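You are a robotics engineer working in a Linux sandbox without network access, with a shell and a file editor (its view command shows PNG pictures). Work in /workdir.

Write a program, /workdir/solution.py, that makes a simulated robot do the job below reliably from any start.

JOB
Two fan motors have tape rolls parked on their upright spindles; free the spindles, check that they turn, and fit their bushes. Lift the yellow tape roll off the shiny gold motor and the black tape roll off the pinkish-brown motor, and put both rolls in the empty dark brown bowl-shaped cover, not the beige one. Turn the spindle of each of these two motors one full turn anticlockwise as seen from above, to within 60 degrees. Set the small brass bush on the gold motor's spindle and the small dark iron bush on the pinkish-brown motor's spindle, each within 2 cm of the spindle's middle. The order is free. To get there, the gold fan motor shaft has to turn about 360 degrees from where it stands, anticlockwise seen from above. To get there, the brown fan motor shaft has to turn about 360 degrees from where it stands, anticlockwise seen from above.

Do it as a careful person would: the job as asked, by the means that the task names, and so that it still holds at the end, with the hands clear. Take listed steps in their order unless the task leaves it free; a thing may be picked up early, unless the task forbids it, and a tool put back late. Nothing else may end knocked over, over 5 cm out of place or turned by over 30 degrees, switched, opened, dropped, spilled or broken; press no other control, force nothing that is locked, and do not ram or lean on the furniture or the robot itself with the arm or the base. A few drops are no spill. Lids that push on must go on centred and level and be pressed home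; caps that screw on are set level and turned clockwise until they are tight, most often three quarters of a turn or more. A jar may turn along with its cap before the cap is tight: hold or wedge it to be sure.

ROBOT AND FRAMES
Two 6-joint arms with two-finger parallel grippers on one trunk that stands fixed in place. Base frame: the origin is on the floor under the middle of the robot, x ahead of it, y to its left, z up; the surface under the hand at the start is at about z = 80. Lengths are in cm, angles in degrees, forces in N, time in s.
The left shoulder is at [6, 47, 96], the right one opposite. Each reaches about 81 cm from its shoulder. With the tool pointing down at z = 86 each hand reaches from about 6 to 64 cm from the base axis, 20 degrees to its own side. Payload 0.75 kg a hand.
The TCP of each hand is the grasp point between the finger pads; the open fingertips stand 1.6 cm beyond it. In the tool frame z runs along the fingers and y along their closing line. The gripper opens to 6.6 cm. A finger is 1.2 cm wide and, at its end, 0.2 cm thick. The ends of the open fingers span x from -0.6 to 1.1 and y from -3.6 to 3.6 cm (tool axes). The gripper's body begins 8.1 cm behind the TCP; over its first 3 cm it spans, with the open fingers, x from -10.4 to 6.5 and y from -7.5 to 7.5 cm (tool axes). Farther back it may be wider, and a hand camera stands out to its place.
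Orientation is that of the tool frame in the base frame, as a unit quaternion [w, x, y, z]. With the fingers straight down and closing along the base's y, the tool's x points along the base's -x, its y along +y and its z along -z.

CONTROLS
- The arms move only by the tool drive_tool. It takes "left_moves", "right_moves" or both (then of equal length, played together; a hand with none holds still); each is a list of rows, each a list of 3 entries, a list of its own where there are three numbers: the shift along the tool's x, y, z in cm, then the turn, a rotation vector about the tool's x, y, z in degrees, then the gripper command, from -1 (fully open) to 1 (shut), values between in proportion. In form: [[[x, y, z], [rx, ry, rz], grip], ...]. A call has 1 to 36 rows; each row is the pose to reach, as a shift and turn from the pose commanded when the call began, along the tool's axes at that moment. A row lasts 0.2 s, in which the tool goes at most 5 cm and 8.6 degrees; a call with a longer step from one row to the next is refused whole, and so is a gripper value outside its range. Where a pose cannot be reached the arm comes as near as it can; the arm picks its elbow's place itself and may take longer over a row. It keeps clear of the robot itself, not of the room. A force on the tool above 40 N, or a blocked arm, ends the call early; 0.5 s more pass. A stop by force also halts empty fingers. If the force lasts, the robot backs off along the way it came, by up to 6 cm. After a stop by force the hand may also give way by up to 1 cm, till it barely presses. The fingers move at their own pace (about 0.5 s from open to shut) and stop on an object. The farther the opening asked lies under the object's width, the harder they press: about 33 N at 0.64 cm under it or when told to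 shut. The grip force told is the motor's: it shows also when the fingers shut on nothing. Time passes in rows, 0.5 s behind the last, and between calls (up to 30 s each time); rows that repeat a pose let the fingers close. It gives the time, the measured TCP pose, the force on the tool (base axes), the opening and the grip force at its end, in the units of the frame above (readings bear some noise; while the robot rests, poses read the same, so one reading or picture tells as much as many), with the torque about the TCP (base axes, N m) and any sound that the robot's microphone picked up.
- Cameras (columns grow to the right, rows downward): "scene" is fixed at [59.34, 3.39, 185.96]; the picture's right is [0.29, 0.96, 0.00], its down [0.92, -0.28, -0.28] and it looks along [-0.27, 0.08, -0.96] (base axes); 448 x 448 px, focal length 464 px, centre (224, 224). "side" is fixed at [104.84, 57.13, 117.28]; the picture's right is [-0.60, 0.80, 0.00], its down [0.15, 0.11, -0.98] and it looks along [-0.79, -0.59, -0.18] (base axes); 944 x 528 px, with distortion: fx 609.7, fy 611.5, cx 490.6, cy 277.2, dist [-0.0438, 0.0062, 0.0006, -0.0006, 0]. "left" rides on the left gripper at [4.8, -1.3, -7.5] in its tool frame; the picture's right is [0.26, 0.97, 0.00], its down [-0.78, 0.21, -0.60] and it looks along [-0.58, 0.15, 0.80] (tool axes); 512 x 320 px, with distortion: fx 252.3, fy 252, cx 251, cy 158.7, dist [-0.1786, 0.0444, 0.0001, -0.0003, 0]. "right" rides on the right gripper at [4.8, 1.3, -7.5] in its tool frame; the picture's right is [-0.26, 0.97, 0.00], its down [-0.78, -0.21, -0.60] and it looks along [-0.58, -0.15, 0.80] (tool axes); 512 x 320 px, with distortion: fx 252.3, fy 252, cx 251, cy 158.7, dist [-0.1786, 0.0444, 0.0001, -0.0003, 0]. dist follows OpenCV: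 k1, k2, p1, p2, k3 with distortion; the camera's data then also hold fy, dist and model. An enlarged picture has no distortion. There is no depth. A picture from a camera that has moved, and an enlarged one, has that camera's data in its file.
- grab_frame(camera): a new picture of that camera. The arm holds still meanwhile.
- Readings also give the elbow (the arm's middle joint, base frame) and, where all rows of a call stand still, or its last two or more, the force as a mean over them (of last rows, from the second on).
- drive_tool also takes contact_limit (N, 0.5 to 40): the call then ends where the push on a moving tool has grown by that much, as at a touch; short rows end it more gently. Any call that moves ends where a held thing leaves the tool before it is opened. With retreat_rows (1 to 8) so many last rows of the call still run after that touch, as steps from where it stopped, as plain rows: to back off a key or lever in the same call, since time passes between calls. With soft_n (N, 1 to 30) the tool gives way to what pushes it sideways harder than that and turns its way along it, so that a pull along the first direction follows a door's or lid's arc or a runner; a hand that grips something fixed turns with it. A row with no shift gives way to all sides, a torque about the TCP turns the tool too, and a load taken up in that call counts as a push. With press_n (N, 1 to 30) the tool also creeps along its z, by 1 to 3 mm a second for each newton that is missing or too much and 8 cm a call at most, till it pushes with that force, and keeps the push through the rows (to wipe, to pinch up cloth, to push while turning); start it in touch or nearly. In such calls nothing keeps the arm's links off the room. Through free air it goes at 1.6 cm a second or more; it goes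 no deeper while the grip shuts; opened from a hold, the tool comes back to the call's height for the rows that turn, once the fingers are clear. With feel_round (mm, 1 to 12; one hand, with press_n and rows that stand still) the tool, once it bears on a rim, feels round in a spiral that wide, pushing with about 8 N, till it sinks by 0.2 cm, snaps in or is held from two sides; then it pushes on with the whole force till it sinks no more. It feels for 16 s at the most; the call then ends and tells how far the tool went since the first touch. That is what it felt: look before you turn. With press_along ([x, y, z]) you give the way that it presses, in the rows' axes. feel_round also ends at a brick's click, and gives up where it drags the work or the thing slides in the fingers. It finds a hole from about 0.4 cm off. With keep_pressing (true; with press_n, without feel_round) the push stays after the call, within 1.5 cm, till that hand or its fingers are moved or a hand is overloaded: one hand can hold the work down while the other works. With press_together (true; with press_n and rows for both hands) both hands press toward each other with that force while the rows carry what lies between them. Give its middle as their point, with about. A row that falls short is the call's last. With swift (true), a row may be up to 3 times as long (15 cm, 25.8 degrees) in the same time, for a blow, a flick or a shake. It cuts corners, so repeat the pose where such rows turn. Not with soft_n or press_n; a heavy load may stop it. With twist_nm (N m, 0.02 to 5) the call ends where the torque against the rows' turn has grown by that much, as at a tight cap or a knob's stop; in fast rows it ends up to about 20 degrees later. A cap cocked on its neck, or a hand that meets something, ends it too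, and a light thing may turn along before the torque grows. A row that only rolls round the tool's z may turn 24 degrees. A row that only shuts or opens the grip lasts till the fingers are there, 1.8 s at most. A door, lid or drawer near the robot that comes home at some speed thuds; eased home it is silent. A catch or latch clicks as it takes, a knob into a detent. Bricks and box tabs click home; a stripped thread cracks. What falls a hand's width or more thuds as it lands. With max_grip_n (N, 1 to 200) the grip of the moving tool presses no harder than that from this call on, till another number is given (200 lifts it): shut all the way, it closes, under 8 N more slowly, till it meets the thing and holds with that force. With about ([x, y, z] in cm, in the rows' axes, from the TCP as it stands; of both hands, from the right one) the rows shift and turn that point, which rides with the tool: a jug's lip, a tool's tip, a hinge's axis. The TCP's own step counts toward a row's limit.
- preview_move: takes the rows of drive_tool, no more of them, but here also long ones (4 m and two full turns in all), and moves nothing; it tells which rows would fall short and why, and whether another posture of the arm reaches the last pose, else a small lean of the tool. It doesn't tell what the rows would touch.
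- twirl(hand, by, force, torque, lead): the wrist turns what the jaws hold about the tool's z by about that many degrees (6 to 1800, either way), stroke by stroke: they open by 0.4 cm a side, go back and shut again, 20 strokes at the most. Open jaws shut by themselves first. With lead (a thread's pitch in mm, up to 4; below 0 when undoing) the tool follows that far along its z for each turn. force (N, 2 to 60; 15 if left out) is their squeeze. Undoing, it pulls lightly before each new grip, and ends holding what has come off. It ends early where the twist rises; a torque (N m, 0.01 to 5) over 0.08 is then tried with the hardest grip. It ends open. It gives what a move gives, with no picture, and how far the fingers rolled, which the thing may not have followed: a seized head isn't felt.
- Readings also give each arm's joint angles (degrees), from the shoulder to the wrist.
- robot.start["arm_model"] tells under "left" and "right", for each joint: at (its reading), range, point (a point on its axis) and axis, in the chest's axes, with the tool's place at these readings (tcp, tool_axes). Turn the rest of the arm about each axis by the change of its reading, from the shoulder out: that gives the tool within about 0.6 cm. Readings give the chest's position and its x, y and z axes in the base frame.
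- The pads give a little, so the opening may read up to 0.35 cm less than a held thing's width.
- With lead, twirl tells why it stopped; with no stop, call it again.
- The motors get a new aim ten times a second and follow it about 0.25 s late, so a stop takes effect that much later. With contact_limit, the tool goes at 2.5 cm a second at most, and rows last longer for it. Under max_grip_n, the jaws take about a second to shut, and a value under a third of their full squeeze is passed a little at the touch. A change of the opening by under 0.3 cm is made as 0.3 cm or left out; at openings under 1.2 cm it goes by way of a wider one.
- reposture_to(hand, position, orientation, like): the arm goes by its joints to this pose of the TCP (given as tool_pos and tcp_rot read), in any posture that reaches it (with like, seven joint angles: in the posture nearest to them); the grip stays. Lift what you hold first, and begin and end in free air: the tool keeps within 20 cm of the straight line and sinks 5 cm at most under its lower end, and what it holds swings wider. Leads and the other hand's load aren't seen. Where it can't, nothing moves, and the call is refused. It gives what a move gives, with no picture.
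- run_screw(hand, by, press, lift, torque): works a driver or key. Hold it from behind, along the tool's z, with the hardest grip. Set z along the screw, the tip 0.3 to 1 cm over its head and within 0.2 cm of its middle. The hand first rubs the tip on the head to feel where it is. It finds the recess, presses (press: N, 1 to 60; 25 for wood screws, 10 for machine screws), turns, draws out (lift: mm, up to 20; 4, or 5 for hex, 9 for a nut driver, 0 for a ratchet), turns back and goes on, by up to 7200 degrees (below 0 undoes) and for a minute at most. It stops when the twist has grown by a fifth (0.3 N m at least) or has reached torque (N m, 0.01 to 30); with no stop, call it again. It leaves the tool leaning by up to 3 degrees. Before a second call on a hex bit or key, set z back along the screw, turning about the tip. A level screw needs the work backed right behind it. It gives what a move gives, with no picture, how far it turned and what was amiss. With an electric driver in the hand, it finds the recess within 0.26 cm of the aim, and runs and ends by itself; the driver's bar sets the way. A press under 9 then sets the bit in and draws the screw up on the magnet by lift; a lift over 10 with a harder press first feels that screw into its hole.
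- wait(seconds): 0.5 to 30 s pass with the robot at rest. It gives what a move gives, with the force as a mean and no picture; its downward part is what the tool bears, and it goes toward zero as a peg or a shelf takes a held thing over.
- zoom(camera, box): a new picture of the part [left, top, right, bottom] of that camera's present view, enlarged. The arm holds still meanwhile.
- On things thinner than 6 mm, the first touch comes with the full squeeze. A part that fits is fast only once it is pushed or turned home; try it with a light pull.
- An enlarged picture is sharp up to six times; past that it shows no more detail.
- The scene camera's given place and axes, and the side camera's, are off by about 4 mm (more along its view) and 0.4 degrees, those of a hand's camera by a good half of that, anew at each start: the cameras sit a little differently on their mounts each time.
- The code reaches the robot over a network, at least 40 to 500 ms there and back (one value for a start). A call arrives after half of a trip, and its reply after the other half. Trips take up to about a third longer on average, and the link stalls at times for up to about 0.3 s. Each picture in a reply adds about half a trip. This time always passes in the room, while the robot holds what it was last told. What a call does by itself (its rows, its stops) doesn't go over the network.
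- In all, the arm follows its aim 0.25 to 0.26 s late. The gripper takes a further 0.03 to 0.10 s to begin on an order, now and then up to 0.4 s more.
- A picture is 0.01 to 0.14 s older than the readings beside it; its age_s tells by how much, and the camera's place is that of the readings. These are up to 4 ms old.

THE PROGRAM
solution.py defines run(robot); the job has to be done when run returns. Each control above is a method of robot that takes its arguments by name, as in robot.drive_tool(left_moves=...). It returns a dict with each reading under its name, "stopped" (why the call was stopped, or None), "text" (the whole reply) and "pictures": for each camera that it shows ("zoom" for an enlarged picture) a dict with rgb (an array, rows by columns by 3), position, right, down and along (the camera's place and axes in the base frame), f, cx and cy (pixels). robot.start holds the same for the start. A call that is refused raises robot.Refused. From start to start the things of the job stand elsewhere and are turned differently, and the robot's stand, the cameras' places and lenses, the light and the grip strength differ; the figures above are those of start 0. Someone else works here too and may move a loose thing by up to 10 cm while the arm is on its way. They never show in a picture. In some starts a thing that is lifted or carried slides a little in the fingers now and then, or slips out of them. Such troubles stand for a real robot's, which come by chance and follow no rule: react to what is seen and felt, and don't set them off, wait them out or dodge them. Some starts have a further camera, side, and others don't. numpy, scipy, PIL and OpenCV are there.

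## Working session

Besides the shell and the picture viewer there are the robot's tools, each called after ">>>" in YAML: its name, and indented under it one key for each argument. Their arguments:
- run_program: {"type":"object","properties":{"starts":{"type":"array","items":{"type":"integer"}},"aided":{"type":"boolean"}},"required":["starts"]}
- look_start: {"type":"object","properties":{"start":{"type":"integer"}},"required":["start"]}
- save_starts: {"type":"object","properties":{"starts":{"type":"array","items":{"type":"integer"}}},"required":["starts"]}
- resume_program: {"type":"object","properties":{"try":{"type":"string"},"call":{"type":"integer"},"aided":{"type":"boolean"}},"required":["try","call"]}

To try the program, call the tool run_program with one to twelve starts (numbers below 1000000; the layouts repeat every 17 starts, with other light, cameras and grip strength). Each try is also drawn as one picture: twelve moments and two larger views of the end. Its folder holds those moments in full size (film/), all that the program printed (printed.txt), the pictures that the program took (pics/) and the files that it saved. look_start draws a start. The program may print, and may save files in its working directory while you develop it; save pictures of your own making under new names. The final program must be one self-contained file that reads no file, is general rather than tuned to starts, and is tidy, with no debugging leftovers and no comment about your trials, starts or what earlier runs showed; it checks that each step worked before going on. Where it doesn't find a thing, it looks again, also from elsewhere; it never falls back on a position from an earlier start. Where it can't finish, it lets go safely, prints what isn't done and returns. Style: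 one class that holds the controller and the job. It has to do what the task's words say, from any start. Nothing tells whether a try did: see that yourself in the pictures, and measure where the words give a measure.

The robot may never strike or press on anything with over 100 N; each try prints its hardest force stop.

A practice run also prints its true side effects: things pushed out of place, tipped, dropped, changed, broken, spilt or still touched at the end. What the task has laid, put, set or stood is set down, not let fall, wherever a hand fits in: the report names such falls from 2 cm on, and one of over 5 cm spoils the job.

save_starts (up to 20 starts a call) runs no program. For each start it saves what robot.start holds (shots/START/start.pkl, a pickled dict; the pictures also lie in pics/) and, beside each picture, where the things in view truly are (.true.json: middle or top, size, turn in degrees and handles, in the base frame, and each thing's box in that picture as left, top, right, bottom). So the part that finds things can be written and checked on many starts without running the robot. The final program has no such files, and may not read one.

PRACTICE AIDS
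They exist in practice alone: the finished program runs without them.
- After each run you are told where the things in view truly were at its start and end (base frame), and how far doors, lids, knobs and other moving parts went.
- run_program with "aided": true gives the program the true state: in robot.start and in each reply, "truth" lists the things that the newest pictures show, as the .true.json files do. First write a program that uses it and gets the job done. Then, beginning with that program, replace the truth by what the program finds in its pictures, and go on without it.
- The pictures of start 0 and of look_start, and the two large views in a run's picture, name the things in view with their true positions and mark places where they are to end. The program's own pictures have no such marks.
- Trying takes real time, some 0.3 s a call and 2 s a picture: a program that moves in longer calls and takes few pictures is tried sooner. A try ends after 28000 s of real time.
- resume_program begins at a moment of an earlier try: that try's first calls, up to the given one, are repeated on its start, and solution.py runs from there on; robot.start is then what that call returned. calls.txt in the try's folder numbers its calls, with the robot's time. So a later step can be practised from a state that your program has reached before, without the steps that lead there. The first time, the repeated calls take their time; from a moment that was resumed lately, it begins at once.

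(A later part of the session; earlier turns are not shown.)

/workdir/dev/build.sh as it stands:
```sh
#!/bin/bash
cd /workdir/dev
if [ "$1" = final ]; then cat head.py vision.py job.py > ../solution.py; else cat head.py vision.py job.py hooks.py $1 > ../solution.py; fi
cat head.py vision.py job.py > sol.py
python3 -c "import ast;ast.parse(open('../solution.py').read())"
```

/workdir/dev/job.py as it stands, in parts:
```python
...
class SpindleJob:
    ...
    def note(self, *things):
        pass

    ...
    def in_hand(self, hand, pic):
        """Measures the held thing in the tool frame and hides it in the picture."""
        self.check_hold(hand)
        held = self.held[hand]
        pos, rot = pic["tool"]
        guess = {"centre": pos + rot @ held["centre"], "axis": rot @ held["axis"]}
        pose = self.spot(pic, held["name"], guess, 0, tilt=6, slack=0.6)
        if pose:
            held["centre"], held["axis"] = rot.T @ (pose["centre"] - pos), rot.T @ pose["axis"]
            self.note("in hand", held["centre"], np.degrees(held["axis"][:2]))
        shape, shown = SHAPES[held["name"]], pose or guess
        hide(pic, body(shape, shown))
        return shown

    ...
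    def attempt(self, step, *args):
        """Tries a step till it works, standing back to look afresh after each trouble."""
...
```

```bash
cd /workdir && cat > dev/sm.py <<'E'
"""margins per run"""
import sys,re,glob,collections,numpy as np
for r in sys.argv[1:]:
    M=collections.defaultdict(list);ev=[];sv=[]
    for l in open(r+'/notes.txt'):
        m=re.match(r'\[(\d+) \d+s\] spot (\w+ ?\w*) \[.*?\] \[.*?\] ([\d.]+) ([\d.]+)',l)
        if m: M[m[2].strip()].append(float(m[3]))
        m=re.match(r'\[(\d+) \d+s\] survey (.*?) (scene|left|right) ([\d.]+) \[.*?\] ([\d.]+|None)',l)
        if m: sv.append(m[2][:2]+m[5][1:])
        m=re.match(r'\[(\d+) \d+s\] recognise (\w+ ?\w*) \[.*?\] \[.*?\] ([\d.]+)',l)
        if m: ev.append('rec:'+m[2][:2]+m[3][1:])
        if 'THREAD' in l:
            a=re.findall(r'\[([^\[\]]*)\]',l);ev.append('T[%s]'%a[2])
        if 'TROUB' in l or 'set down' in l or 'STOP' in l or 'DROP' in l: ev.append(re.sub(r' \d+s','',l.strip())[:60])
    print(r.split('/')[-1],'|',' '.join(sv),'|',' '.join('%s%.2f'%(k[:3],min(v)) for k,v in M.items()),'|',' '.join(ev))
E
python3 dev/sm.py runs/019*; awk -F'[[ ]' '$2>=195 && $2<=300' runs/019_start14/notes.txt | grep -vE "spot brown|offset|survey" | cut -c1-130 | head -70
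```

```text
019_start13 | go.74 br.80 co.77 br.67 ir.58 | gol0.55 yel0.60 cov0.55 bra0.55 bro0.61 bla0.62 iro0.56 | rec:ye.74 T[-0.03 -0.00 -1.06] rec:bl.69 T[0.03 -0.05 -0.66]
019_start14 | go.78 br.79 co.75 br.72 ir.64 ir.23 ir.69 | gol0.61 yel0.65 cov0.65 bra0.61 bro0.62 bla0.59 iro0.60 | rec:ye.75 T[-0.01 -0.02 -1.08] rec:bl.71 [200] TROUBLE the iron bush is not where it was looked for [224] STOP stopped in row 4 (right hand): the held thing lef [224] TROUBLE the iron bush slipped out of the fingers rec:ir.71 rec:ir.75 rec:ir.77 [253] set down iron bush 22.06 [29.20 -16.00 80.00] 0.00 42  rec:ir.53 rec:ir.74 [276] set down iron bush 11.17 [29.20 -16.00 80.00] 0.00 42  rec:ir.62 rec:ir.76 T[0.04 -0.05 -0.38]
019_start146 | go.72 br.76 co.75 br.66 ir.61 | gol0.55 yel0.65 cov0.63 bra0.57 bro0.61 bla0.56 iro0.58 | rec:ye.84 T[-0.00 -0.02 -0.85] rec:bl.68 T[0.04 -0.04 -0.50]
019_start15 | go.78 br.78 co.81 br.58 ir.61 | gol0.59 yel0.67 cov0.62 bra0.59 bro0.50 bla0.45 iro0.49 | rec:ye.74 T[-0.02 -0.01 -0.86] rec:bl.61 T[0.08 0.00 -0.92]
019_start16 | go.78 br.78 co.79 br.60 ir.61 | gol0.53 yel0.63 cov0.57 bra0.54 bro0.64 bla0.69 iro0.62 | rec:ye.88 T[-0.01 -0.04 -0.80] rec:bl.68 T[0.03 0.01 -0.69]
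019_start9 | go.76 br.72 co.72 br.64 ir.61 | gol0.63 yel0.69 cov0.65 bra0.60 bro0.57 bla0.48 iro0.55 | rec:ye.76 T[0.05 -0.01 -0.88] rec:bl.70 T[0.04 -0.00 -0.50]
[195 279s] spot iron bush [28.13 -7.03 79.78] [0.30 0.43] 0.60 1.00 [79.15 74.55 65.45] 75.00
[196 279s] spot iron bush [28.10 -7.08 79.95] [0.25 0.88] 0.77 1.00 [79.34 75.26 65.90] 75.00
[196 279s] grip right [0.93 0.00 14.00]
[200 284s] TROUBLE the iron bush is not where it was looked for
[209 291s] grip right [0.93 0.00 14.00]
[213 298s] spot iron bush [25.94 -15.25 79.94] [0.12 0.85] 0.62 1.00 [71.91 68.95 60.66] 75.00
[214 298s] spot iron bush [25.91 -15.26 79.97] [0.33 0.94] 0.77 1.00 [80.88 77.25 68.19] 75.00
[214 298s] grip right [0.93 0.00 14.00]
[218 302s] spot iron bush [26.07 -15.17 80.20] [0.06 1.06] 0.78 1.00 [73.03 69.10 61.39] 75.00
[221 306s] gripped iron bush 2.34
[223 308s] spot iron bush [26.18 -15.03 83.33] [-0.02 0.89] 0.78 0.77 [62.97 57.90 51.52] 75.00
[223 308s] in hand [0.53 -0.00 2.04] [-13.87 0.01]
[224 310s] STOP stopped in row 4 (right hand): the held thing left the tool; the commanded pose is now the measured one
[224 310s] TROUBLE the iron bush slipped out of the fingers
[233 323s] SEAT None None
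[238 330s] change [28.70 -7.20 80.00] 1.03
[239 330s] change [26.60 -21.30 80.00] 1.01
[240 330s] recognise iron bush [26.94 -21.27 80.98] [0.01 0.01 -1.00] 0.71 114 [72.69 59.44 48.84] 78.00
[240 330s] grip right [23.85 -15.00 -30.00]
[240 330s] grip left [25.74 0.00 42.00]
[243 335s] recognise iron bush [26.98 -20.44 80.21] [0.25 0.26 -0.93] 0.75 132 [84.13 79.49 70.75] 75.00
[244 335s] recognise iron bush [26.73 -20.72 80.60] [-0.01 -0.02 -1.00] 0.77 102 [75.19 70.84 62.98] 75.00
[244 335s] grip right [23.85 -15.00 -30.00]
[248 342s] spot iron bush [26.82 -20.78 81.00] [-0.99 -0.50] 0.78 1.00 [71.57 67.18 59.11] 75.00
[251 346s] gripped iron bush 3.07
[253 348s] spot iron bush [26.87 -20.64 85.00] [-1.50 -0.60] 0.81 0.95 [54.71 51.58 44.17] 75.00
[253 348s] in hand [0.89 -0.01 0.71] [-28.57 0.35]
[253 348s] set down iron bush 22.06 [29.20 -16.00 80.00] 0.00 42 150.09
[261 362s] grip right [0.93 0.00 14.00]
[266 368s] recognise iron bush [29.25 -16.04 81.66] [0.52 0.84 -0.17] 0.53 127 [51.58 46.51 39.82] 75.00
[267 368s] recognise iron bush [29.43 -15.97 81.31] [0.60 0.77 -0.22] 0.74 132 [61.12 55.18 49.42] 75.00
[267 368s] grip right [11.42 -1.44 -6.00]
[271 373s] spot iron bush [29.17 -16.50 81.37] [34.44 43.69] 0.74 1.00 [66.87 59.51 53.22] 75.00
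[274 378s] gripped iron bush 2.34
[276 380s] spot iron bush [29.08 -16.57 85.51] [32.13 45.73] 0.82 0.66 [40.37 31.67 27.16] 75.00
[276 380s] in hand [1.53 -0.06 0.48] [-56.84 3.18]
[276 380s] set down iron bush 11.17 [29.20 -16.00 80.00] 0.00 42 96.45
[282 391s] grip right [0.93 0.00 14.00]
[287 396s] recognise iron bush [28.80 -16.63 80.60] [0.01 0.04 1.00] 0.62 300 [87.50 83.18 73.89] 75.00
[288 396s] recognise iron bush [28.77 -16.64 80.71] [0.01 0.02 1.00] 0.76 300 [80.07 76.04 67.09] 75.00
[288 396s] grip right [0.93 0.00 14.00]
[292 402s] spot iron bush [28.87 -16.59 80.19] [0.18 1.19] 0.74 1.00 [68.01 63.79 57.01] 75.00
[295 406s] gripped iron bush 2.34
[297 408s] spot iron bush [28.97 -16.49 83.23] [0.21 0.95] 0.84 0.77 [63.03 59.44 52.00] 75.00
[297 408s] in hand [0.64 -0.00 1.92] [-13.81 0.15]
[300 412s] spot iron bush [47.36 -7.14 91.43] [-6.67 -5.72] 0.79 0.74 [68.30 64.58 56.78] 75.00
[300 412s] in hand [0.64 0.00 1.92] [-13.75 -0.09]
```

```bash
cd /workdir && grep -E "spot (black|iron|brown)" runs/019_start15/notes.txt | cut -c1-120; grep -E "spot black" runs/019_start9/notes.txt | cut -c1-120; grep -E "offset|THREAD" runs/019_start14/notes.txt | tail -8
```

```text
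[123 194s] spot brown motor [53.26 -12.67 88.27] [-1.44 2.45] 0.55 0.92 [128 103 95.73] 79.00
[124 194s] spot brown motor [53.03 -12.35 88.22] [-0.13 0.01] 0.54 0.92 [140 112 103] 87.00
[124 194s] spot black roll [53.25 -12.24 87.88] [0.09 0.07] 0.64 1.00 [72.10 71.50 71.93] 87.00
[128 201s] spot black roll [52.89 -11.59 88.07] [0.71 -0.73] 0.72 1.00 [66.90 65.87 65.40] 87.00
[135 212s] spot black roll [40.14 4.68 86.26] [-0.33 0.45] 0.45 0.83 [66.78 59.78 63.74] 75.00
[138 215s] spot black roll [43.70 10.61 85.67] [2.30 -0.63] 0.50 0.82 [76.33 71.05 67.62] 73.00
[154 239s] spot brown motor [53.11 -12.31 88.34] [-0.00 -0.04] 0.50 0.93 [133 106 96.70] 76.00
[160 247s] spot brown motor [52.97 -11.99 88.28] [-0.18 -0.55] 0.67 0.77 [164 139 129] 76.00
[179 300s] spot brown motor [52.82 -12.09 88.26] [0.03 -0.45] 0.67 0.77 [162 136 127] 76.00
[188 314s] spot iron bush [28.92 -12.11 79.63] [0.09 1.16] 0.49 1.00 [72.79 67.00 55.59] 76.00
[189 314s] spot iron bush [28.85 -12.15 79.94] [0.29 0.34] 0.65 1.00 [74.39 69.09 57.78] 76.00
[193 319s] spot iron bush [28.55 -11.87 79.88] [1.00 -0.10] 0.71 1.00 [70.83 63.98 53.78] 76.00
[198 326s] spot iron bush [28.67 -11.81 82.93] [0.29 -0.12] 0.73 0.74 [53.78 46.75 39.04] 76.00
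[201 331s] spot iron bush [52.15 -12.63 91.20] [-7.11 -6.27] 0.71 0.73 [65.81 60.06 50.08] 76.00
[201 331s] spot brown motor [52.82 -12.05 88.23] [-0.79 -1.06] 0.57 0.36 [156 135 128] 76.00
[203 333s] spot iron bush [52.52 -12.36 90.84] [-8.74 -6.88] 0.69 0.73 [69.24 63.69 53.42] 76.00
[203 333s] spot brown motor [52.81 -12.02 88.24] [-0.81 -1.13] 0.62 0.39 [168 147 139] 76.00
[205 335s] spot iron bush [52.48 -12.36 90.68] [-8.73 -6.91] 0.68 0.73 [72.76 66.98 56.09] 76.00
[205 335s] spot brown motor [52.84 -12.04 88.19] [-0.91 -1.16] 0.60 0.37 [175 152 145] 76.00
[207 340s] spot iron bush [52.90 -12.15 89.39] [-0.53 -0.60] 0.65 0.73 [73.67 67.58 56.25] 76.00
[207 340s] spot brown motor [52.85 -12.18 88.31] [-0.91 -0.85] 0.63 0.29 [181 155 148] 76.00
[213 347s] spot brown motor [52.87 -12.21 88.29] [-0.05 -0.28] 0.64 0.70 [150 123 114] 76.00
[213 347s] spot iron bush [52.92 -12.17 88.20] [0.05 -0.69] 0.55 1.00 [85.61 79.70 67.87] 76.00
[129 163s] spot black roll [53.02 -11.76 88.03] [0.15 0.20] 0.69 1.00 [66.28 67.18 68.65] 83.00
[133 167s] spot black roll [52.91 -11.58 88.47] [0.55 0.95] 0.73 1.00 [71.49 72.98 74.64] 83.00
[140 176s] spot black roll [38.17 3.74 87.29] [0.57 0.09] 0.49 0.80 [70.25 67.31 70.88] 80.00
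[143 179s] spot black roll [41.84 9.72 85.47] [1.19 1.60] 0.48 0.80 [76.57 73.19 73.89] 72.00
[115 156s] offset [-0.23 -0.05 0.38] [-9.75 0.05]
[117 160s] offset [-0.01 -0.02 -1.08] [0.28 0.46]
[117 160s] THREAD [-0.23 -0.05 0.38] -> [-0.01 -0.02 -1.08] [-18.7, 4.7, -3.0]
[300 412s] offset [-0.43 -0.10 0.65] [-8.41 -0.50]
[305 416s] offset [-0.24 0.10 0.32] [-9.54 -0.65]
[308 418s] offset [-0.17 -0.03 0.48] [-9.82 -0.46]
[310 422s] offset [0.04 -0.05 -0.38] [-0.36 0.16]
[310 422s] THREAD [-0.17 -0.03 0.48] -> [0.04 -0.05 -0.38] [-14.6, -14.1, -2.2]
```

```bash
cd /workdir && cat dev/x5.py; sed -i 's/guess, 0, tilt=6, slack=0.6)/guess, 0, tilt=6, slack=0.6, least=0.36)/' dev/job.py; cat > dev/x6.py <<'E'

# harness: the fixed camera finds nothing; only the first look-round is run
_sv = SpindleJob.survey
SpindleJob.survey = lambda self, name, camera: None if camera == 'scene' else _sv(self, name, camera)
def _run(self):
    self.attempt(self.look_round)
    for n, p in self.where.items(): self.note('FOUND', n, p['centre'])
    print({n: p['centre'].round(1).tolist() for n, p in self.where.items()})
SpindleJob.run = _run
E
dev/build.sh x6.py
```

```text
_rng = np.random.default_rng()
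_c0 = SpindleJob.call
_LEFT = {'yellow roll': 1, 'black roll': 1, 'brass bush': 1, 'iron bush': 1}
_BUDGET = {}
def _drop(self, control, **args):
    if control == 'drive_tool':
        hand = 'left' if 'left_moves' in args else 'right'
        held = self.held[hand]; rows = args[hand + '_moves']
        if held and _LEFT[held['name']] > 0:
            n = held['name']
            _BUDGET.setdefault(n, int(_rng.integers(3, 26 if 'roll' in n else 30)))
            if _BUDGET[n] < len(rows):
                k = _BUDGET.pop(n); _LEFT[n] -= 1
                g = max(-1.0, 1 - 2 * (self.opening(hand) + 0.7) / 6.6)
                for r in rows[k:]: r[2] = g
                self.note('DROP', n, k, len(rows))
                reply = _c0(self, control, **args)
                _c0(self, control, **{hand + '_moves': [[[0, 0, 0], [0, 0, 0], g]] * 2})
                r2 = _c0(self, control, **{hand + '_moves': [[[0, 0, 0], [0, 0, 0], 1.0]]})
                return dict(r2, stopped=reply['stopped'])
            _BUDGET[n] -= len(rows)
    return _c0(self, control, **args)
SpindleJob.call = _drop
SpindleJob.turn_spindle = lambda self, hand: self.view_spindle(hand, self.view_motor(hand)[0])
```

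>>> run_program:
  starts: [17,26]
  aided: true

```text
start 17: the program ran to its end; ended at 43 s after 43 calls; force stops 0; side effects: none; picture: runs/020_start17/film.png
truly, at the start (base frame, cm): yellow tape roll middle [53.5, 30.2, 87.3], turned -90.0 degrees; cover top [37.0, 9.0, 80.4], turned -90.0 degrees; insulating tape roll middle [48.0, -12.0, 89.3], turned -90.0 degrees; gold fan motor shaft middle [53.5, 30.2, 87.9], turned to 0.0 degrees (shut 0.0, open 360.0); brown fan motor shaft middle [48.0, -12.0, 89.5], turned to 0.0 degrees (shut 0.0, open 360.0); brass shaft bush middle [25.5, 13.5, 80.7], turned 94.0 degrees; gold fan motor middle [53.5, 30.2, 83.3], turned -70.0 degrees; iron shaft bush middle [33.3, -10.1, 80.7], turned 64.0 degrees; brown fan motor middle [48.0, -12.0, 84.2], turned -90.0 degrees; yellow screwdriver middle [33.5, 27.3, 81.2], turned 85.0 degrees; scorched motor cover middle [37.0, 9.0, 82.2], turned -90.0 degrees; teal nose pliers middle [35.0, 36.5, 80.8], turned -5.0 degrees; teal nose pliers handle middle [33.3, 38.8, 81.6], turned to 1.0 degrees (shut 0.0, open 34.0); red nose pliers middle [35.5, 39.5, 80.5], turned -15.0 degrees; red nose pliers handle middle [34.6, 41.9, 80.5], turned to 2.0 degrees (shut 0.0, open 34.0); slate fan motor shaft middle [51.8, 50.5, 92.0], turned to 0.0 degrees (shut 0.0, open 360.0)
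truly, at the end (base frame, cm): yellow tape roll middle [53.5, 30.2, 87.3], turned -90.0 degrees; cover top [37.0, 9.0, 80.4], turned -90.0 degrees; insulating tape roll middle [48.0, -12.0, 89.3], turned -90.0 degrees; gold fan motor shaft middle [53.5, 30.2, 87.9], turned to 0.0 degrees (shut 0.0, open 360.0); brown fan motor shaft middle [48.0, -12.0, 89.5], turned to 0.0 degrees (shut 0.0, open 360.0); brass shaft bush middle [25.5, 13.5, 80.7], turned 94.0 degrees; gold fan motor middle [53.5, 30.2, 83.3], turned -70.0 degrees; iron shaft bush middle [33.3, -10.1, 80.7], turned 64.0 degrees; brown fan motor middle [48.0, -12.0, 84.2], turned -90.0 degrees; water bottle middle [34.7, 64.7, 94.9], turned -30.0 degrees; pink combination pliers middle [32.8, 50.6, 80.7], turned -19.0 degrees; pink combination pliers handle middle [31.7, 53.9, 80.7], turned to 5.0 degrees (shut 0.0, open 34.0); slate fan motor shaft middle [51.8, 50.5, 92.0], turned to 0.0 degrees (shut 0.0, open 360.0); teal nose pliers handle middle [33.3, 38.8, 81.6], turned to 1.0 degrees (shut 0.0, open 34.0); red nose pliers handle middle [34.6, 41.9, 80.5], turned to 2.0 degrees (shut 0.0, open 34.0); red nose pliers middle [35.5, 39.5, 80.5], turned -15.0 degrees
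truly, parts that move: gold fan motor shaft turns from 0 (shut) to 360 (open) degrees: 0 at the start, 0 to 0 on the way, 0 at the end; brown fan motor shaft turns from 0 (shut) to 360 (open) degrees: 0 at the start, 0 to 0 on the way, 0 at the end; teal nose pliers handle turns from 0 (shut) to 34 (open) degrees: 1 at the start, 1 to 1 on the way, 1 at the end; red nose pliers handle turns from 0 (shut) to 34 (open) degrees: 2 at the start, 2 to 2 on the way, 2 at the end; slate fan motor shaft turns from 0 (shut) to 360 (open) degrees: 0 at the start, 0 to 0 on the way, 0 at the end; pink combination pliers handle turns from 0 (shut) to 34 (open) degrees: 5 at the start, 5 to 5 on the way, 5 at the end
{'gold motor': [56.0, 27.8, 86.4], 'brown motor': [51.2, -12.1, 88.4], 'cover': [37.8, 7.2, 80.0], 'brass bush': [26.9, 12.4, 80.0], 'iron bush': [33.2, -11.2, 80.0]}

start 26: the program ran to its end; ended at 46 s after 44 calls; force stops 0; side effects: none; picture: runs/020_start26/film.png
truly, at the start (base frame, cm): yellow tape roll middle [58.5, 30.2, 87.3], turned -90.0 degrees; cover top [41.4, 7.7, 80.4], turned -164.0 degrees; insulating tape roll middle [53.0, -12.0, 89.3], turned -90.0 degrees; gold fan motor shaft middle [58.5, 30.2, 87.9], turned to 0.0 degrees (shut 0.0, open 360.0); brown fan motor shaft middle [53.0, -12.0, 89.5], turned to 0.0 degrees (shut 0.0, open 360.0); brass shaft bush middle [37.5, 20.2, 80.7], turned 82.0 degrees; gold fan motor middle [58.5, 30.2, 83.3], turned -70.0 degrees; iron shaft bush middle [30.9, -8.5, 80.7], turned 123.0 degrees; brown fan motor middle [53.0, -12.0, 84.2], turned -90.0 degrees; yellow screwdriver middle [38.5, 27.3, 81.2], turned 85.0 degrees; scorched motor cover middle [41.4, 7.7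, 82.2], turned -164.0 degrees; teal nose pliers middle [40.0, 36.5, 80.8], turned -5.0 degrees; teal nose pliers handle middle [38.3, 38.8, 81.6], turned to 1.0 degrees (shut 0.0, open 34.0); red nose pliers middle [40.5, 39.5, 80.5], turned -15.0 degrees; red nose pliers handle middle [39.6, 41.9, 80.5], turned to 2.0 degrees (shut 0.0, open 34.0); pink combination pliers middle [37.8, 50.6, 80.7], turned -19.0 degrees
truly, at the end (base frame, cm): yellow tape roll middle [58.5, 30.2, 87.3], turned -90.0 degrees; cover top [41.4, 7.7, 80.4], turned -164.0 degrees; insulating tape roll middle [53.0, -12.0, 89.3], turned -90.0 degrees; gold fan motor shaft middle [58.5, 30.2, 87.9], turned to 0.0 degrees (shut 0.0, open 360.0); brown fan motor shaft middle [53.0, -12.0, 89.5], turned to 0.0 degrees (shut 0.0, open 360.0); brass shaft bush middle [37.5, 20.2, 80.7], turned 82.0 degrees; gold fan motor middle [58.5, 30.2, 83.3], turned -70.0 degrees; iron shaft bush middle [30.9, -8.5, 80.7], turned 123.0 degrees; brown fan motor middle [53.0, -12.0, 84.2], turned -90.0 degrees; water bottle middle [39.7, 64.7, 94.9], turned -30.0 degrees; pink combination pliers middle [37.8, 50.6, 80.7], turned -19.0 degrees; pink combination pliers handle middle [36.7, 53.9, 80.7], turned to 5.0 degrees (shut 0.0, open 34.0); teal nose pliers handle middle [38.3, 38.8, 81.6], turned to 1.0 degrees (shut 0.0, open 34.0); red nose pliers handle middle [39.6, 41.9, 80.5], turned to 2.0 degrees (shut 0.0, open 34.0); red nose pliers middle [40.5, 39.5, 80.5], turned -15.0 degrees; slate fan motor shaft middle [56.8, 50.5, 92.0], turned to 0.0 degrees (shut 0.0, open 360.0)
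truly, parts that move: gold fan motor shaft turns from 0 (shut) to 360 (open) degrees: 0 at the start, 0 to 0 on the way, 0 at the end; brown fan motor shaft turns from 0 (shut) to 360 (open) degrees: 0 at the start, 0 to 0 on the way, 0 at the end; teal nose pliers handle turns from 0 (shut) to 34 (open) degrees: 1 at the start, 1 to 1 on the way, 1 at the end; red nose pliers handle turns from 0 (shut) to 34 (open) degrees: 2 at the start, 2 to 2 on the way, 2 at the end; pink combination pliers handle turns from 0 (shut) to 34 (open) degrees: 5 at the start, 5 to 5 on the way, 5 at the end; slate fan motor shaft turns from 0 (shut) to 360 (open) degrees: 0 at the start, 0 to 0 on the way, 0 at the end
{'gold motor': [57.8, 30.2, 86.4], 'brown motor': [52.4, -12.7, 88.4], 'cover': [41.7, 7.6, 80.0], 'brass bush': [37.3, 19.5, 80.0], 'iron bush': [31.6, -8.7, 80.0]}
```

```bash
cd /workdir && dev/build.sh x5.py
```

```text
(no output)
```

>>> run_program:
  starts: [18,19,20,21]
  aided: true

```text
start 18: the program ran to its end; ended at 562 s after 458 calls; force stops 4, the hardest at 46 N; side effects: bush tipped; cover f was pushed out of place; motor brown was pushed out of place; bush is still touched; picture: runs/021_start18/film.png
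truly, at the start (base frame, cm): yellow tape roll middle [58.5, 30.2, 87.3], turned -90.0 degrees; cover top [33.3, 4.5, 80.4], turned 1.0 degrees; insulating tape roll middle [53.0, -12.0, 89.3], turned -90.0 degrees; gold fan motor shaft middle [58.5, 30.2, 87.9], turned to 0.0 degrees (shut 0.0, open 360.0); brown fan motor shaft middle [53.0, -12.0, 89.5], turned to 0.0 degrees (shut 0.0, open 360.0); brass shaft bush middle [29.5, 16.3, 80.7], turned -49.0 degrees; gold fan motor middle [58.5, 30.2, 83.3], turned -70.0 degrees; iron shaft bush middle [29.4, -11.1, 80.7], turned 176.0 degrees; brown fan motor middle [53.0, -12.0, 84.2], turned -90.0 degrees; scorched motor cover middle [33.3, 4.5, 82.2], turned 1.0 degrees; yellow screwdriver middle [38.5, 27.3, 81.2], turned 85.0 degrees; teal nose pliers middle [40.0, 36.5, 80.8], turned -5.0 degrees; teal nose pliers handle middle [38.3, 38.8, 81.6], turned to 1.0 degrees (shut 0.0, open 34.0); red nose pliers middle [40.5, 39.5, 80.5], turned -15.0 degrees; red nose pliers handle middle [39.6, 41.9, 80.5], turned to 2.0 degrees (shut 0.0, open 34.0)
truly, at the end (base frame, cm): yellow tape roll middle [46.2, 19.7, 80.9], turned -145.0 degrees; cover top [14.9, 27.2, 0.4], turned 146.0 degrees; insulating tape roll middle [53.5, -11.5, 80.9], turned 145.0 degrees; gold fan motor shaft middle [58.5, 30.2, 87.9], turned to 3.7 degrees (shut 0.0, open 360.0); brown fan motor shaft middle [34.9, -0.4, 89.5], turned to -416.6 degrees (shut 0.0, open 360.0); brass shaft bush middle [58.5, 30.2, 87.1], turned 5.0 degrees; gold fan motor middle [58.5, 30.2, 83.3], turned -70.0 degrees; iron shaft bush middle [28.1, -39.5, 110.5], turned 93.0 degrees; brown fan motor middle [34.9, -0.4, 84.2], turned -99.0 degrees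; bottle cap middle [39.7, 64.7, 109.3], turned -30.0 degrees; water bottle middle [39.7, 64.7, 94.9], turned -30.0 degrees; pink combination pliers middle [37.8, 50.6, 80.7], turned -19.0 degrees; pink combination pliers handle middle [36.7, 53.9, 80.7], turned to 5.0 degrees (shut 0.0, open 34.0); teal nose pliers handle middle [38.3, 38.8, 81.6], turned to 1.0 degrees (shut 0.0, open 34.0); red nose pliers handle middle [39.6, 41.9, 80.5], turned to 2.0 degrees (shut 0.0, open 34.0); red nose pliers middle [40.5, 39.5, 80.5], turned -15.0 degrees
truly, parts that move: gold fan motor shaft turns from 0 (shut) to 360 (open) degrees: 0 at the start, 0 to 3.7 on the way, 3.7 at the end; brown fan motor shaft turns from 0 (shut) to 360 (open) degrees: 0 at the start, -416.6 to 0 on the way, -416.6 at the end; teal nose pliers handle turns from 0 (shut) to 34 (open) degrees: 1 at the start, 1 to 1 on the way, 1 at the end; red nose pliers handle turns from 0 (shut) to 34 (open) degrees: 2 at the start, 2 to 2 on the way, 2 at the end; pink combination pliers handle turns from 0 (shut) to 34 (open) degrees: 5 at the start, 5 to 5 on the way, 5 at the end; slate fan motor shaft turns from 0 (shut) to 360 (open) degrees: 0 at the start, 0 to 0 on the way, 0 at the end; capacitor drawer slides from 0 (shut) to 300 (open) mm: 0 at the start, 0 to 0 on the way, 0 at the end; tool drawer slides from 0 (shut) to 300 (open) mm: 0 at the start, 0 to 0 on the way, 0 at the end
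Trouble: the yellow roll slipped out of the fingers.
Trouble: the yellow roll is not where it was looked for.
Trouble: the yellow roll is not where it was looked for.
Trouble: the yellow roll is not where it was looked for.
Trouble: the yellow roll is not where it was looked for.
Trouble: the yellow roll is not where it was looked for.
Not done: putting the yellow roll in the cover.
Trouble: the brass bush slipped out of the fingers.
Trouble: the black roll slipped out of the fingers.
Trouble: the brown motor is not where it was looked for.
Trouble: the right hand was stopped: stopped in row 1 (right hand): the force on the tool passed its limit at 40 N (the readings are from after the stop); the commanded pose is now the measured one.
Trouble: the right hand was stopped: stopped in row 1 (right hand): the force on the tool passed its limit at 45 N (the readings are from after the stop); the commanded pose is now the measured one.
Trouble: the right hand was stopped: stopped in row 1 (right hand): the force on the tool passed its limit at 40 N (the readings are from after the stop); the commanded pose is now the measured one.
Trouble: the right hand was stopped: stopped in row 1 (right hand): the force on the tool passed its limit at 46 N (the readings are from after the stop); the commanded pose is now the measured one.
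Not done: putting the black roll in the cover.
Trouble: the iron bush slipped out of the fingers.
Trouble: there is no room to put the iron bush down.
Trouble: the right hand cannot reach so far.
Trouble: the right hand cannot reach so far.
Trouble: the right hand cannot reach so far.
Trouble: the right hand cannot reach so far.
Not done: fitting the iron bush.
Trouble: there is no room to put the iron bush down.
Trouble: there is no room to put the iron bush down.
Trouble: there is no room to put the iron bush down.
Trouble: there is no room to put the iron bush down.
Trouble: there is no room to put the iron bush down.
Trouble: there is no room to put the iron bush down.
Trouble: there is no room to put the iron bush down.
Trouble: there is no room to put the iron bush down.
Trouble: there is no room to put the iron bush down.
Trouble: there is no room to put the iron bush down.
Trouble: there is no room to put the iron bush down.
Trouble: there is no room to put the iron bush down.

start 19: the program ran to its end; ended at 493 s after 532 calls; force stops 0; side effects: bush on the floor; bush was dropped, not set down; picture: runs/021_start19/film.png
truly, at the start (base frame, cm): yellow tape roll middle [53.5, 30.2, 87.3], turned -90.0 degrees; cover top [34.3, 7.2, 80.4], turned -11.0 degrees; insulating tape roll middle [48.0, -12.0, 89.3], turned -90.0 degrees; gold fan motor shaft middle [53.5, 30.2, 87.9], turned to 0.0 degrees (shut 0.0, open 360.0); brown fan motor shaft middle [48.0, -12.0, 89.5], turned to 0.0 degrees (shut 0.0, open 360.0); brass shaft bush middle [34.9, 19.2, 80.7], turned 8.0 degrees; gold fan motor middle [53.5, 30.2, 83.3], turned -70.0 degrees; iron shaft bush middle [22.9, -7.4, 80.7], turned -179.0 degrees; brown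 fan motor middle [48.0, -12.0, 84.2], turned -90.0 degrees; bottle cap middle [34.7, 64.7, 109.3], turned -30.0 degrees; water bottle middle [34.7, 64.7, 94.9], turned -30.0 degrees; scorched motor cover middle [34.3, 7.2, 82.2], turned -11.0 degrees; worn ball bearing middle [31.0, 73.5, 80.5], turned 0.0 degrees; worn ball bearing middle [30.0, 80.5, 80.5], turned 30.0 degrees; worn ball bearing middle [35.0, 76.5, 80.5], turned -60.0 degrees; pink combination pliers handle middle [31.7, 53.9, 80.7], turned to 5.0 degrees (shut 0.0, open 34.0)
truly, at the end (base frame, cm): yellow tape roll middle [33.0, 4.6, 82.0], turned 178.0 degrees; cover top [34.3, 7.2, 80.4], turned -11.0 degrees; insulating tape roll middle [35.1, 9.2, 82.3], turned -68.0 degrees; gold fan motor shaft middle [53.5, 30.2, 87.9], turned to 8.9 degrees (shut 0.0, open 360.0); brown fan motor shaft middle [48.0, -12.0, 89.5], turned to -0.1 degrees (shut 0.0, open 360.0); brass shaft bush middle [53.5, 30.3, 87.1], turned -179.0 degrees; gold fan motor middle [53.5, 30.2, 83.3], turned -70.0 degrees; iron shaft bush middle [80.7, -33.6, 0.7], turned 69.0 degrees; brown fan motor middle [48.0, -12.0, 84.2], turned -90.0 degrees; bottle cap middle [34.7, 64.7, 109.3], turned -30.0 degrees; water bottle middle [34.7, 64.7, 94.9], turned -30.0 degrees; pink combination pliers middle [32.8, 50.6, 80.7], turned -19.0 degrees; pink combination pliers handle middle [31.7, 53.9, 80.7], turned to 5.0 degrees (shut 0.0, open 34.0); slate fan motor shaft middle [51.8, 50.5, 92.0], turned to 0.0 degrees (shut 0.0, open 360.0); teal nose pliers handle middle [33.3, 38.8, 81.6], turned to 1.0 degrees (shut 0.0, open 34.0); red nose pliers handle middle [34.6, 41.9, 80.5], turned to 2.0 degrees (shut 0.0, open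 34.0)
truly, parts that move: gold fan motor shaft turns from 0 (shut) to 360 (open) degrees: 0 at the start, 0 to 8.9 on the way, 8.9 at the end; brown fan motor shaft turns from 0 (shut) to 360 (open) degrees: 0 at the start, -0.1 to 0 on the way, -0.1 at the end; pink combination pliers handle turns from 0 (shut) to 34 (open) degrees: 5 at the start, 5 to 5 on the way, 5 at the end; slate fan motor shaft turns from 0 (shut) to 360 (open) degrees: 0 at the start, 0 to 0 on the way, 0 at the end; teal nose pliers handle turns from 0 (shut) to 34 (open) degrees: 1 at the start, 1 to 1 on the way, 1 at the end; red nose pliers handle turns from 0 (shut) to 34 (open) degrees: 2 at the start, 2 to 2 on the way, 2 at the end; tool drawer slides from 0 (shut) to 300 (open) mm: 0 at the start, 0 to 0 on the way, 0 at the end
Trouble: the yellow roll slipped out of the fingers.
Trouble: the brass bush slipped out of the fingers.
Trouble: the black roll slipped out of the fingers.
Trouble: the brown motor is not where it was looked for.
Trouble: the iron bush slipped out of the fingers.
Trouble: the iron bush is not where it was looked for.
Trouble: the iron bush is not where it was looked for.
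Trouble: the iron bush is not where it was looked for.
Trouble: the iron bush is not where it was looked for.
Not done: fitting the iron bush.

start 20: the program ran to its end; ended at 634 s after 447 calls; force stops 3, the hardest at 69 N; side effects: bush tipped; bush tipped; bush was dropped, not set down; bush was dropped, not set down; brass shaft bush was let fall 17 cm into its place; iron shaft bush was let fall 11 cm into its place; picture: runs/021_start20/film.png
truly, at the start (base frame, cm): yellow tape roll middle [53.5, 30.2, 87.3], turned -90.0 degrees; cover top [30.8, 6.0, 80.4], turned 5.0 degrees; insulating tape roll middle [48.0, -12.0, 89.3], turned -90.0 degrees; gold fan motor shaft middle [53.5, 30.2, 87.9], turned to 0.0 degrees (shut 0.0, open 360.0); brown fan motor shaft middle [48.0, -12.0, 89.5], turned to 0.0 degrees (shut 0.0, open 360.0); brass shaft bush middle [36.4, 17.2, 80.7], turned 91.0 degrees; gold fan motor middle [53.5, 30.2, 83.3], turned -70.0 degrees; iron shaft bush middle [22.8, -13.5, 80.7], turned 2.0 degrees; brown fan motor middle [48.0, -12.0, 84.2], turned -90.0 degrees; yellow screwdriver middle [33.5, 27.3, 81.2], turned 85.0 degrees; scorched motor cover middle [30.8, 6.0, 82.2], turned 5.0 degrees; teal nose pliers middle [35.0, 36.5, 80.8], turned -5.0 degrees; teal nose pliers handle middle [33.3, 38.8, 81.6], turned to 1.0 degrees (shut 0.0, open 34.0); red nose pliers middle [35.5, 39.5, 80.5], turned -15.0 degrees; red nose pliers handle middle [34.6, 41.9, 80.5], turned to 2.0 degrees (shut 0.0, open 34.0); slate fan motor shaft middle [51.8, 50.5, 92.0], turned to 0.0 degrees (shut 0.0, open 360.0)
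truly, at the end (base frame, cm): yellow tape roll middle [29.5, 3.3, 82.0], turned 172.0 degrees; cover top [30.8, 6.0, 80.4], turned 5.0 degrees; insulating tape roll middle [31.4, 8.0, 82.3], turned -65.0 degrees; gold fan motor shaft middle [53.5, 30.2, 87.9], turned to 0.0 degrees (shut 0.0, open 360.0); brown fan motor shaft middle [48.0, -12.0, 89.5], turned to 0.0 degrees (shut 0.0, open 360.0); brass shaft bush middle [36.4, 45.8, 80.7], turned -98.0 degrees; gold fan motor middle [53.5, 30.2, 83.3], turned -70.0 degrees; iron shaft bush middle [17.2, -14.8, 5.3], turned 113.0 degrees; brown fan motor middle [48.0, -12.0, 84.2], turned -90.0 degrees; bottle cap middle [34.7, 64.7, 109.3], turned -30.0 degrees; water bottle middle [34.7, 64.7, 94.9], turned -30.0 degrees; pink combination pliers middle [32.8, 50.6, 80.7], turned -19.0 degrees; pink combination pliers handle middle [31.7, 53.9, 80.7], turned to 5.0 degrees (shut 0.0, open 34.0); slate fan motor shaft middle [52.2, 50.6, 92.0], turned to 3.3 degrees (shut 0.0, open 360.0); teal nose pliers handle middle [33.3, 38.8, 81.6], turned to 0.8 degrees (shut 0.0, open 34.0); red nose pliers handle middle [34.6, 41.9, 80.5], turned to 2.0 degrees (shut 0.0, open 34.0)
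truly, parts that move: gold fan motor shaft turns from 0 (shut) to 360 (open) degrees: 0 at the start, 0 to 0 on the way, 0 at the end; brown fan motor shaft turns from 0 (shut) to 360 (open) degrees: 0 at the start, 0 to 0 on the way, 0 at the end; teal nose pliers handle turns from 0 (shut) to 34 (open) degrees: 1 at the start, 0.8 to 1 on the way, 0.8 at the end; red nose pliers handle turns from 0 (shut) to 34 (open) degrees: 2 at the start, 2 to 2 on the way, 2 at the end; slate fan motor shaft turns from 0 (shut) to 360 (open) degrees: 0 at the start, -1 to 3.9 on the way, 3.3 at the end; pink combination pliers handle turns from 0 (shut) to 34 (open) degrees: 5 at the start, 5 to 5 on the way, 5 at the end; tool drawer slides from 0 (shut) to 300 (open) mm: 0 at the start, 0 to 0 on the way, 0 at the end
Trouble: the yellow roll slipped out of the fingers.
Trouble: the gold motor is not where it was looked for.
Trouble: the brass bush slipped out of the fingers.
Trouble: the left hand stays 0.9 cm short.
Trouble: the left hand stays 0.8 cm short.
Trouble: the left hand stays 0.9 cm short.
Trouble: the left hand stays 0.9 cm short.
Not done: fitting the brass bush.
Trouble: the iron bush slipped out of the fingers.
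Trouble: the iron bush is not where it was looked for.
Trouble: the iron bush is not where it was looked for.
Trouble: the left hand was stopped: stopped in row 2 (left hand): the force on the tool passed its limit at 69 N (the readings are from after the stop); the commanded pose is now the measured one.
Trouble: the left hand was stopped: stopped in row 2 (left hand): the force on the tool passed its limit at 52 N (the readings are from after the stop); the commanded pose is now the measured one.
Trouble: the left hand was stopped: stopped in row 2 (left hand): the force on the tool passed its limit at 69 N (the readings are from after the stop); the commanded pose is now the measured one.
Not done: fitting the iron bush.

start 21: the program ran to its end; ended at 546 s after 501 calls; force stops 0; side effects: bush tipped; bush was dropped, not set down; brass shaft bush was let fall 10 cm into its place; picture: runs/021_start21/film.png
truly, at the start (base frame, cm): yellow tape roll middle [53.5, 30.2, 87.3], turned -90.0 degrees; cover top [37.0, 9.0, 80.4], turned -90.0 degrees; insulating tape roll middle [48.0, -12.0, 89.3], turned -90.0 degrees; gold fan motor shaft middle [53.5, 30.2, 87.9], turned to 0.0 degrees (shut 0.0, open 360.0); brown fan motor shaft middle [48.0, -12.0, 89.5], turned to 0.0 degrees (shut 0.0, open 360.0); brass shaft bush middle [23.2, 9.7, 80.7], turned -156.0 degrees; gold fan motor middle [53.5, 30.2, 83.3], turned -70.0 degrees; iron shaft bush middle [29.1, -1.9, 80.7], turned -67.0 degrees; brown fan motor middle [48.0, -12.0, 84.2], turned -90.0 degrees; scorched motor cover middle [37.0, 9.0, 82.2], turned -90.0 degrees; yellow screwdriver middle [33.5, 27.3, 81.2], turned 85.0 degrees; teal nose pliers middle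 [35.0, 36.5, 80.8], turned -5.0 degrees; teal nose pliers handle middle [33.3, 38.8, 81.6], turned to 1.0 degrees (shut 0.0, open 34.0); red nose pliers middle [35.5, 39.5, 80.5], turned -15.0 degrees; red nose pliers handle middle [34.6, 41.9, 80.5], turned to 2.0 degrees (shut 0.0, open 34.0); threading wire middle [59.3, 17.9, 80.5], turned -90.0 degrees
truly, at the end (base frame, cm): yellow tape roll middle [35.5, 6.4, 82.0], turned -179.0 degrees; cover top [37.0, 9.0, 80.4], turned -90.0 degrees; insulating tape roll middle [38.0, 10.6, 82.3], turned -60.0 degrees; gold fan motor shaft middle [53.5, 30.2, 87.9], turned to 0.0 degrees (shut 0.0, open 360.0); brown fan motor shaft middle [48.0, -12.0, 89.5], turned to 11.2 degrees (shut 0.0, open 360.0); brass shaft bush middle [41.6, 35.5, 81.6], turned 151.0 degrees; gold fan motor middle [53.5, 30.2, 83.3], turned -70.0 degrees; iron shaft bush middle [48.0, -12.0, 89.1], turned -91.0 degrees; brown fan motor middle [48.0, -12.0, 84.2], turned -90.0 degrees; bottle cap middle [34.7, 64.7, 109.3], turned -30.0 degrees; water bottle middle [34.7, 64.7, 94.9], turned -30.0 degrees; pink combination pliers middle [32.8, 50.6, 80.7], turned -19.0 degrees; pink combination pliers handle middle [31.7, 53.9, 80.7], turned to 5.0 degrees (shut 0.0, open 34.0); slate fan motor shaft middle [51.8, 50.5, 92.0], turned to 0.0 degrees (shut 0.0, open 360.0); teal nose pliers handle middle [33.3, 38.8, 81.6], turned to 0.5 degrees (shut 0.0, open 34.0); red nose pliers handle middle [34.6, 41.9, 80.5], turned to 2.0 degrees (shut 0.0, open 34.0)
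truly, parts that move: gold fan motor shaft turns from 0 (shut) to 360 (open) degrees: 0 at the start, 0 to 0 on the way, 0 at the end; brown fan motor shaft turns from 0 (shut) to 360 (open) degrees: 0 at the start, 0 to 11.2 on the way, 11.2 at the end; teal nose pliers handle turns from 0 (shut) to 34 (open) degrees: 1 at the start, 0.5 to 1 on the way, 0.5 at the end; red nose pliers handle turns from 0 (shut) to 34 (open) degrees: 2 at the start, 2 to 2 on the way, 2 at the end; pink combination pliers handle turns from 0 (shut) to 34 (open) degrees: 5 at the start, 5 to 5 on the way, 5 at the end; slate fan motor shaft turns from 0 (shut) to 360 (open) degrees: 0 at the start, 0 to 0 on the way, 0 at the end; tool drawer slides from 0 (shut) to 300 (open) mm: 0 at the start, 0 to 0 on the way, 0 at the end; capacitor drawer slides from 0 (shut) to 300 (open) mm: 0 at the start, 0 to 0 on the way, 0 at the end
Trouble: the yellow roll slipped out of the fingers.
Trouble: the brass bush slipped out of the fingers.
Trouble: the brass bush is not where it was looked for.
Trouble: the brass bush is not where it was looked for.
Trouble: the brass bush is not where it was looked for.
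Trouble: the brass bush is not where it was looked for.
Trouble: the brass bush is not where it was looked for.
Not done: fitting the brass bush.
Trouble: the black roll slipped out of the fingers.
Trouble: the iron bush slipped out of the fingers.
```

```bash
cd /workdir && cat dev/tt.py; N() { awk -F'[[ ]' -v a=$2 -v b=$3 '$2>=a && $2<=b' runs/$1/notes.txt | cut -c1-140; }; grep -nE "DROP|TROUB" runs/021_start18/notes.txt | cut -c1-90 | head -16; N 021_start18 28 62; python3 dev/tt.py runs/021_start18 "yellow tape" | head
```

```text
import pickle,sys
L=pickle.load(open(sys.argv[1]+'/log.pkl','rb'));last=None
for e in L:
    if e['kind']=='pic':
        v=[(t['centre'],t.get('now',t.get('tilt'))) for n,t in sorted(e['T'].items()) if any(k in n for k in sys.argv[2:])]
        if v!=last: print(e['n'],v)
        last=v
18:[43 31s] DROP yellow roll 2 19
19:[46 38s] TROUBLE the yellow roll slipped out of the fingers
26:[81 84s] TROUBLE the yellow roll is not where it was looked for
32:[109 119s] TROUBLE the yellow roll is not where it was looked for
40:[139 155s] TROUBLE the yellow roll is not where it was looked for
47:[168 190s] TROUBLE the yellow roll is not where it was looked for
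55:[198 226s] TROUBLE the yellow roll is not where it was looked for
67:[221 251s] DROP brass bush 11 13
68:[224 256s] TROUBLE the brass bush slipped out of the fingers
105:[283 328s] DROP black roll 7 10
106:[286 333s] TROUBLE the black roll slipped out of the fingers
108:[295 345s] TROUBLE the brown motor is not where it was looked for
116:[318 370s] TROUBLE the right hand was stopped: stopped in row 1 (right hand): the forc
118:[331 389s] TROUBLE the right hand was stopped: stopped in row 1 (right hand): the forc
120:[337 401s] TROUBLE the right hand was stopped: stopped in row 1 (right hand): the forc
122:[344 414s] TROUBLE the right hand was stopped: stopped in row 1 (right hand): the forc
[28 16s] calibrate left [-0.25 0.00 0.08] 0.84
[29 16s] spot gold motor [59.08 31.06 86.31] [-2.82 -4.82] 0.54 0.92 [240 221 184] 81.00
[30 16s] spot gold motor [58.67 30.35 86.01] [0.00 0.06] 0.55 0.92 [255 237 197] 88.00
[30 16s] spot yellow roll [58.80 30.33 85.93] [-0.03 0.07] 0.62 1.00 [200 189 100] 88.00
[37 23s] spot yellow roll [58.68 29.89 86.34] [0.51 0.93] 0.65 1.00 [163 153 72.41] 88.00
[42 29s] gripped yellow roll 3.63
[43 31s] DROP yellow roll 2 19
[46 38s] TROUBLE the yellow roll slipped out of the fingers
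[54 53s] calibrate left [-0.25 0.00 0.06] 0.83
[55 53s] spot gold motor [58.83 30.26 86.23] [-0.40 0.16] 0.58 0.91 [242 223 190] 85.00
[58 58s] change [45.80 18.90 80.00] 1.14
[59 58s] change [58.40 29.10 86.40] 1.02
5 [([58.5, 30.2, 87.3], 0)]
54 [([46.2, 19.7, 80.9], 0)]
```

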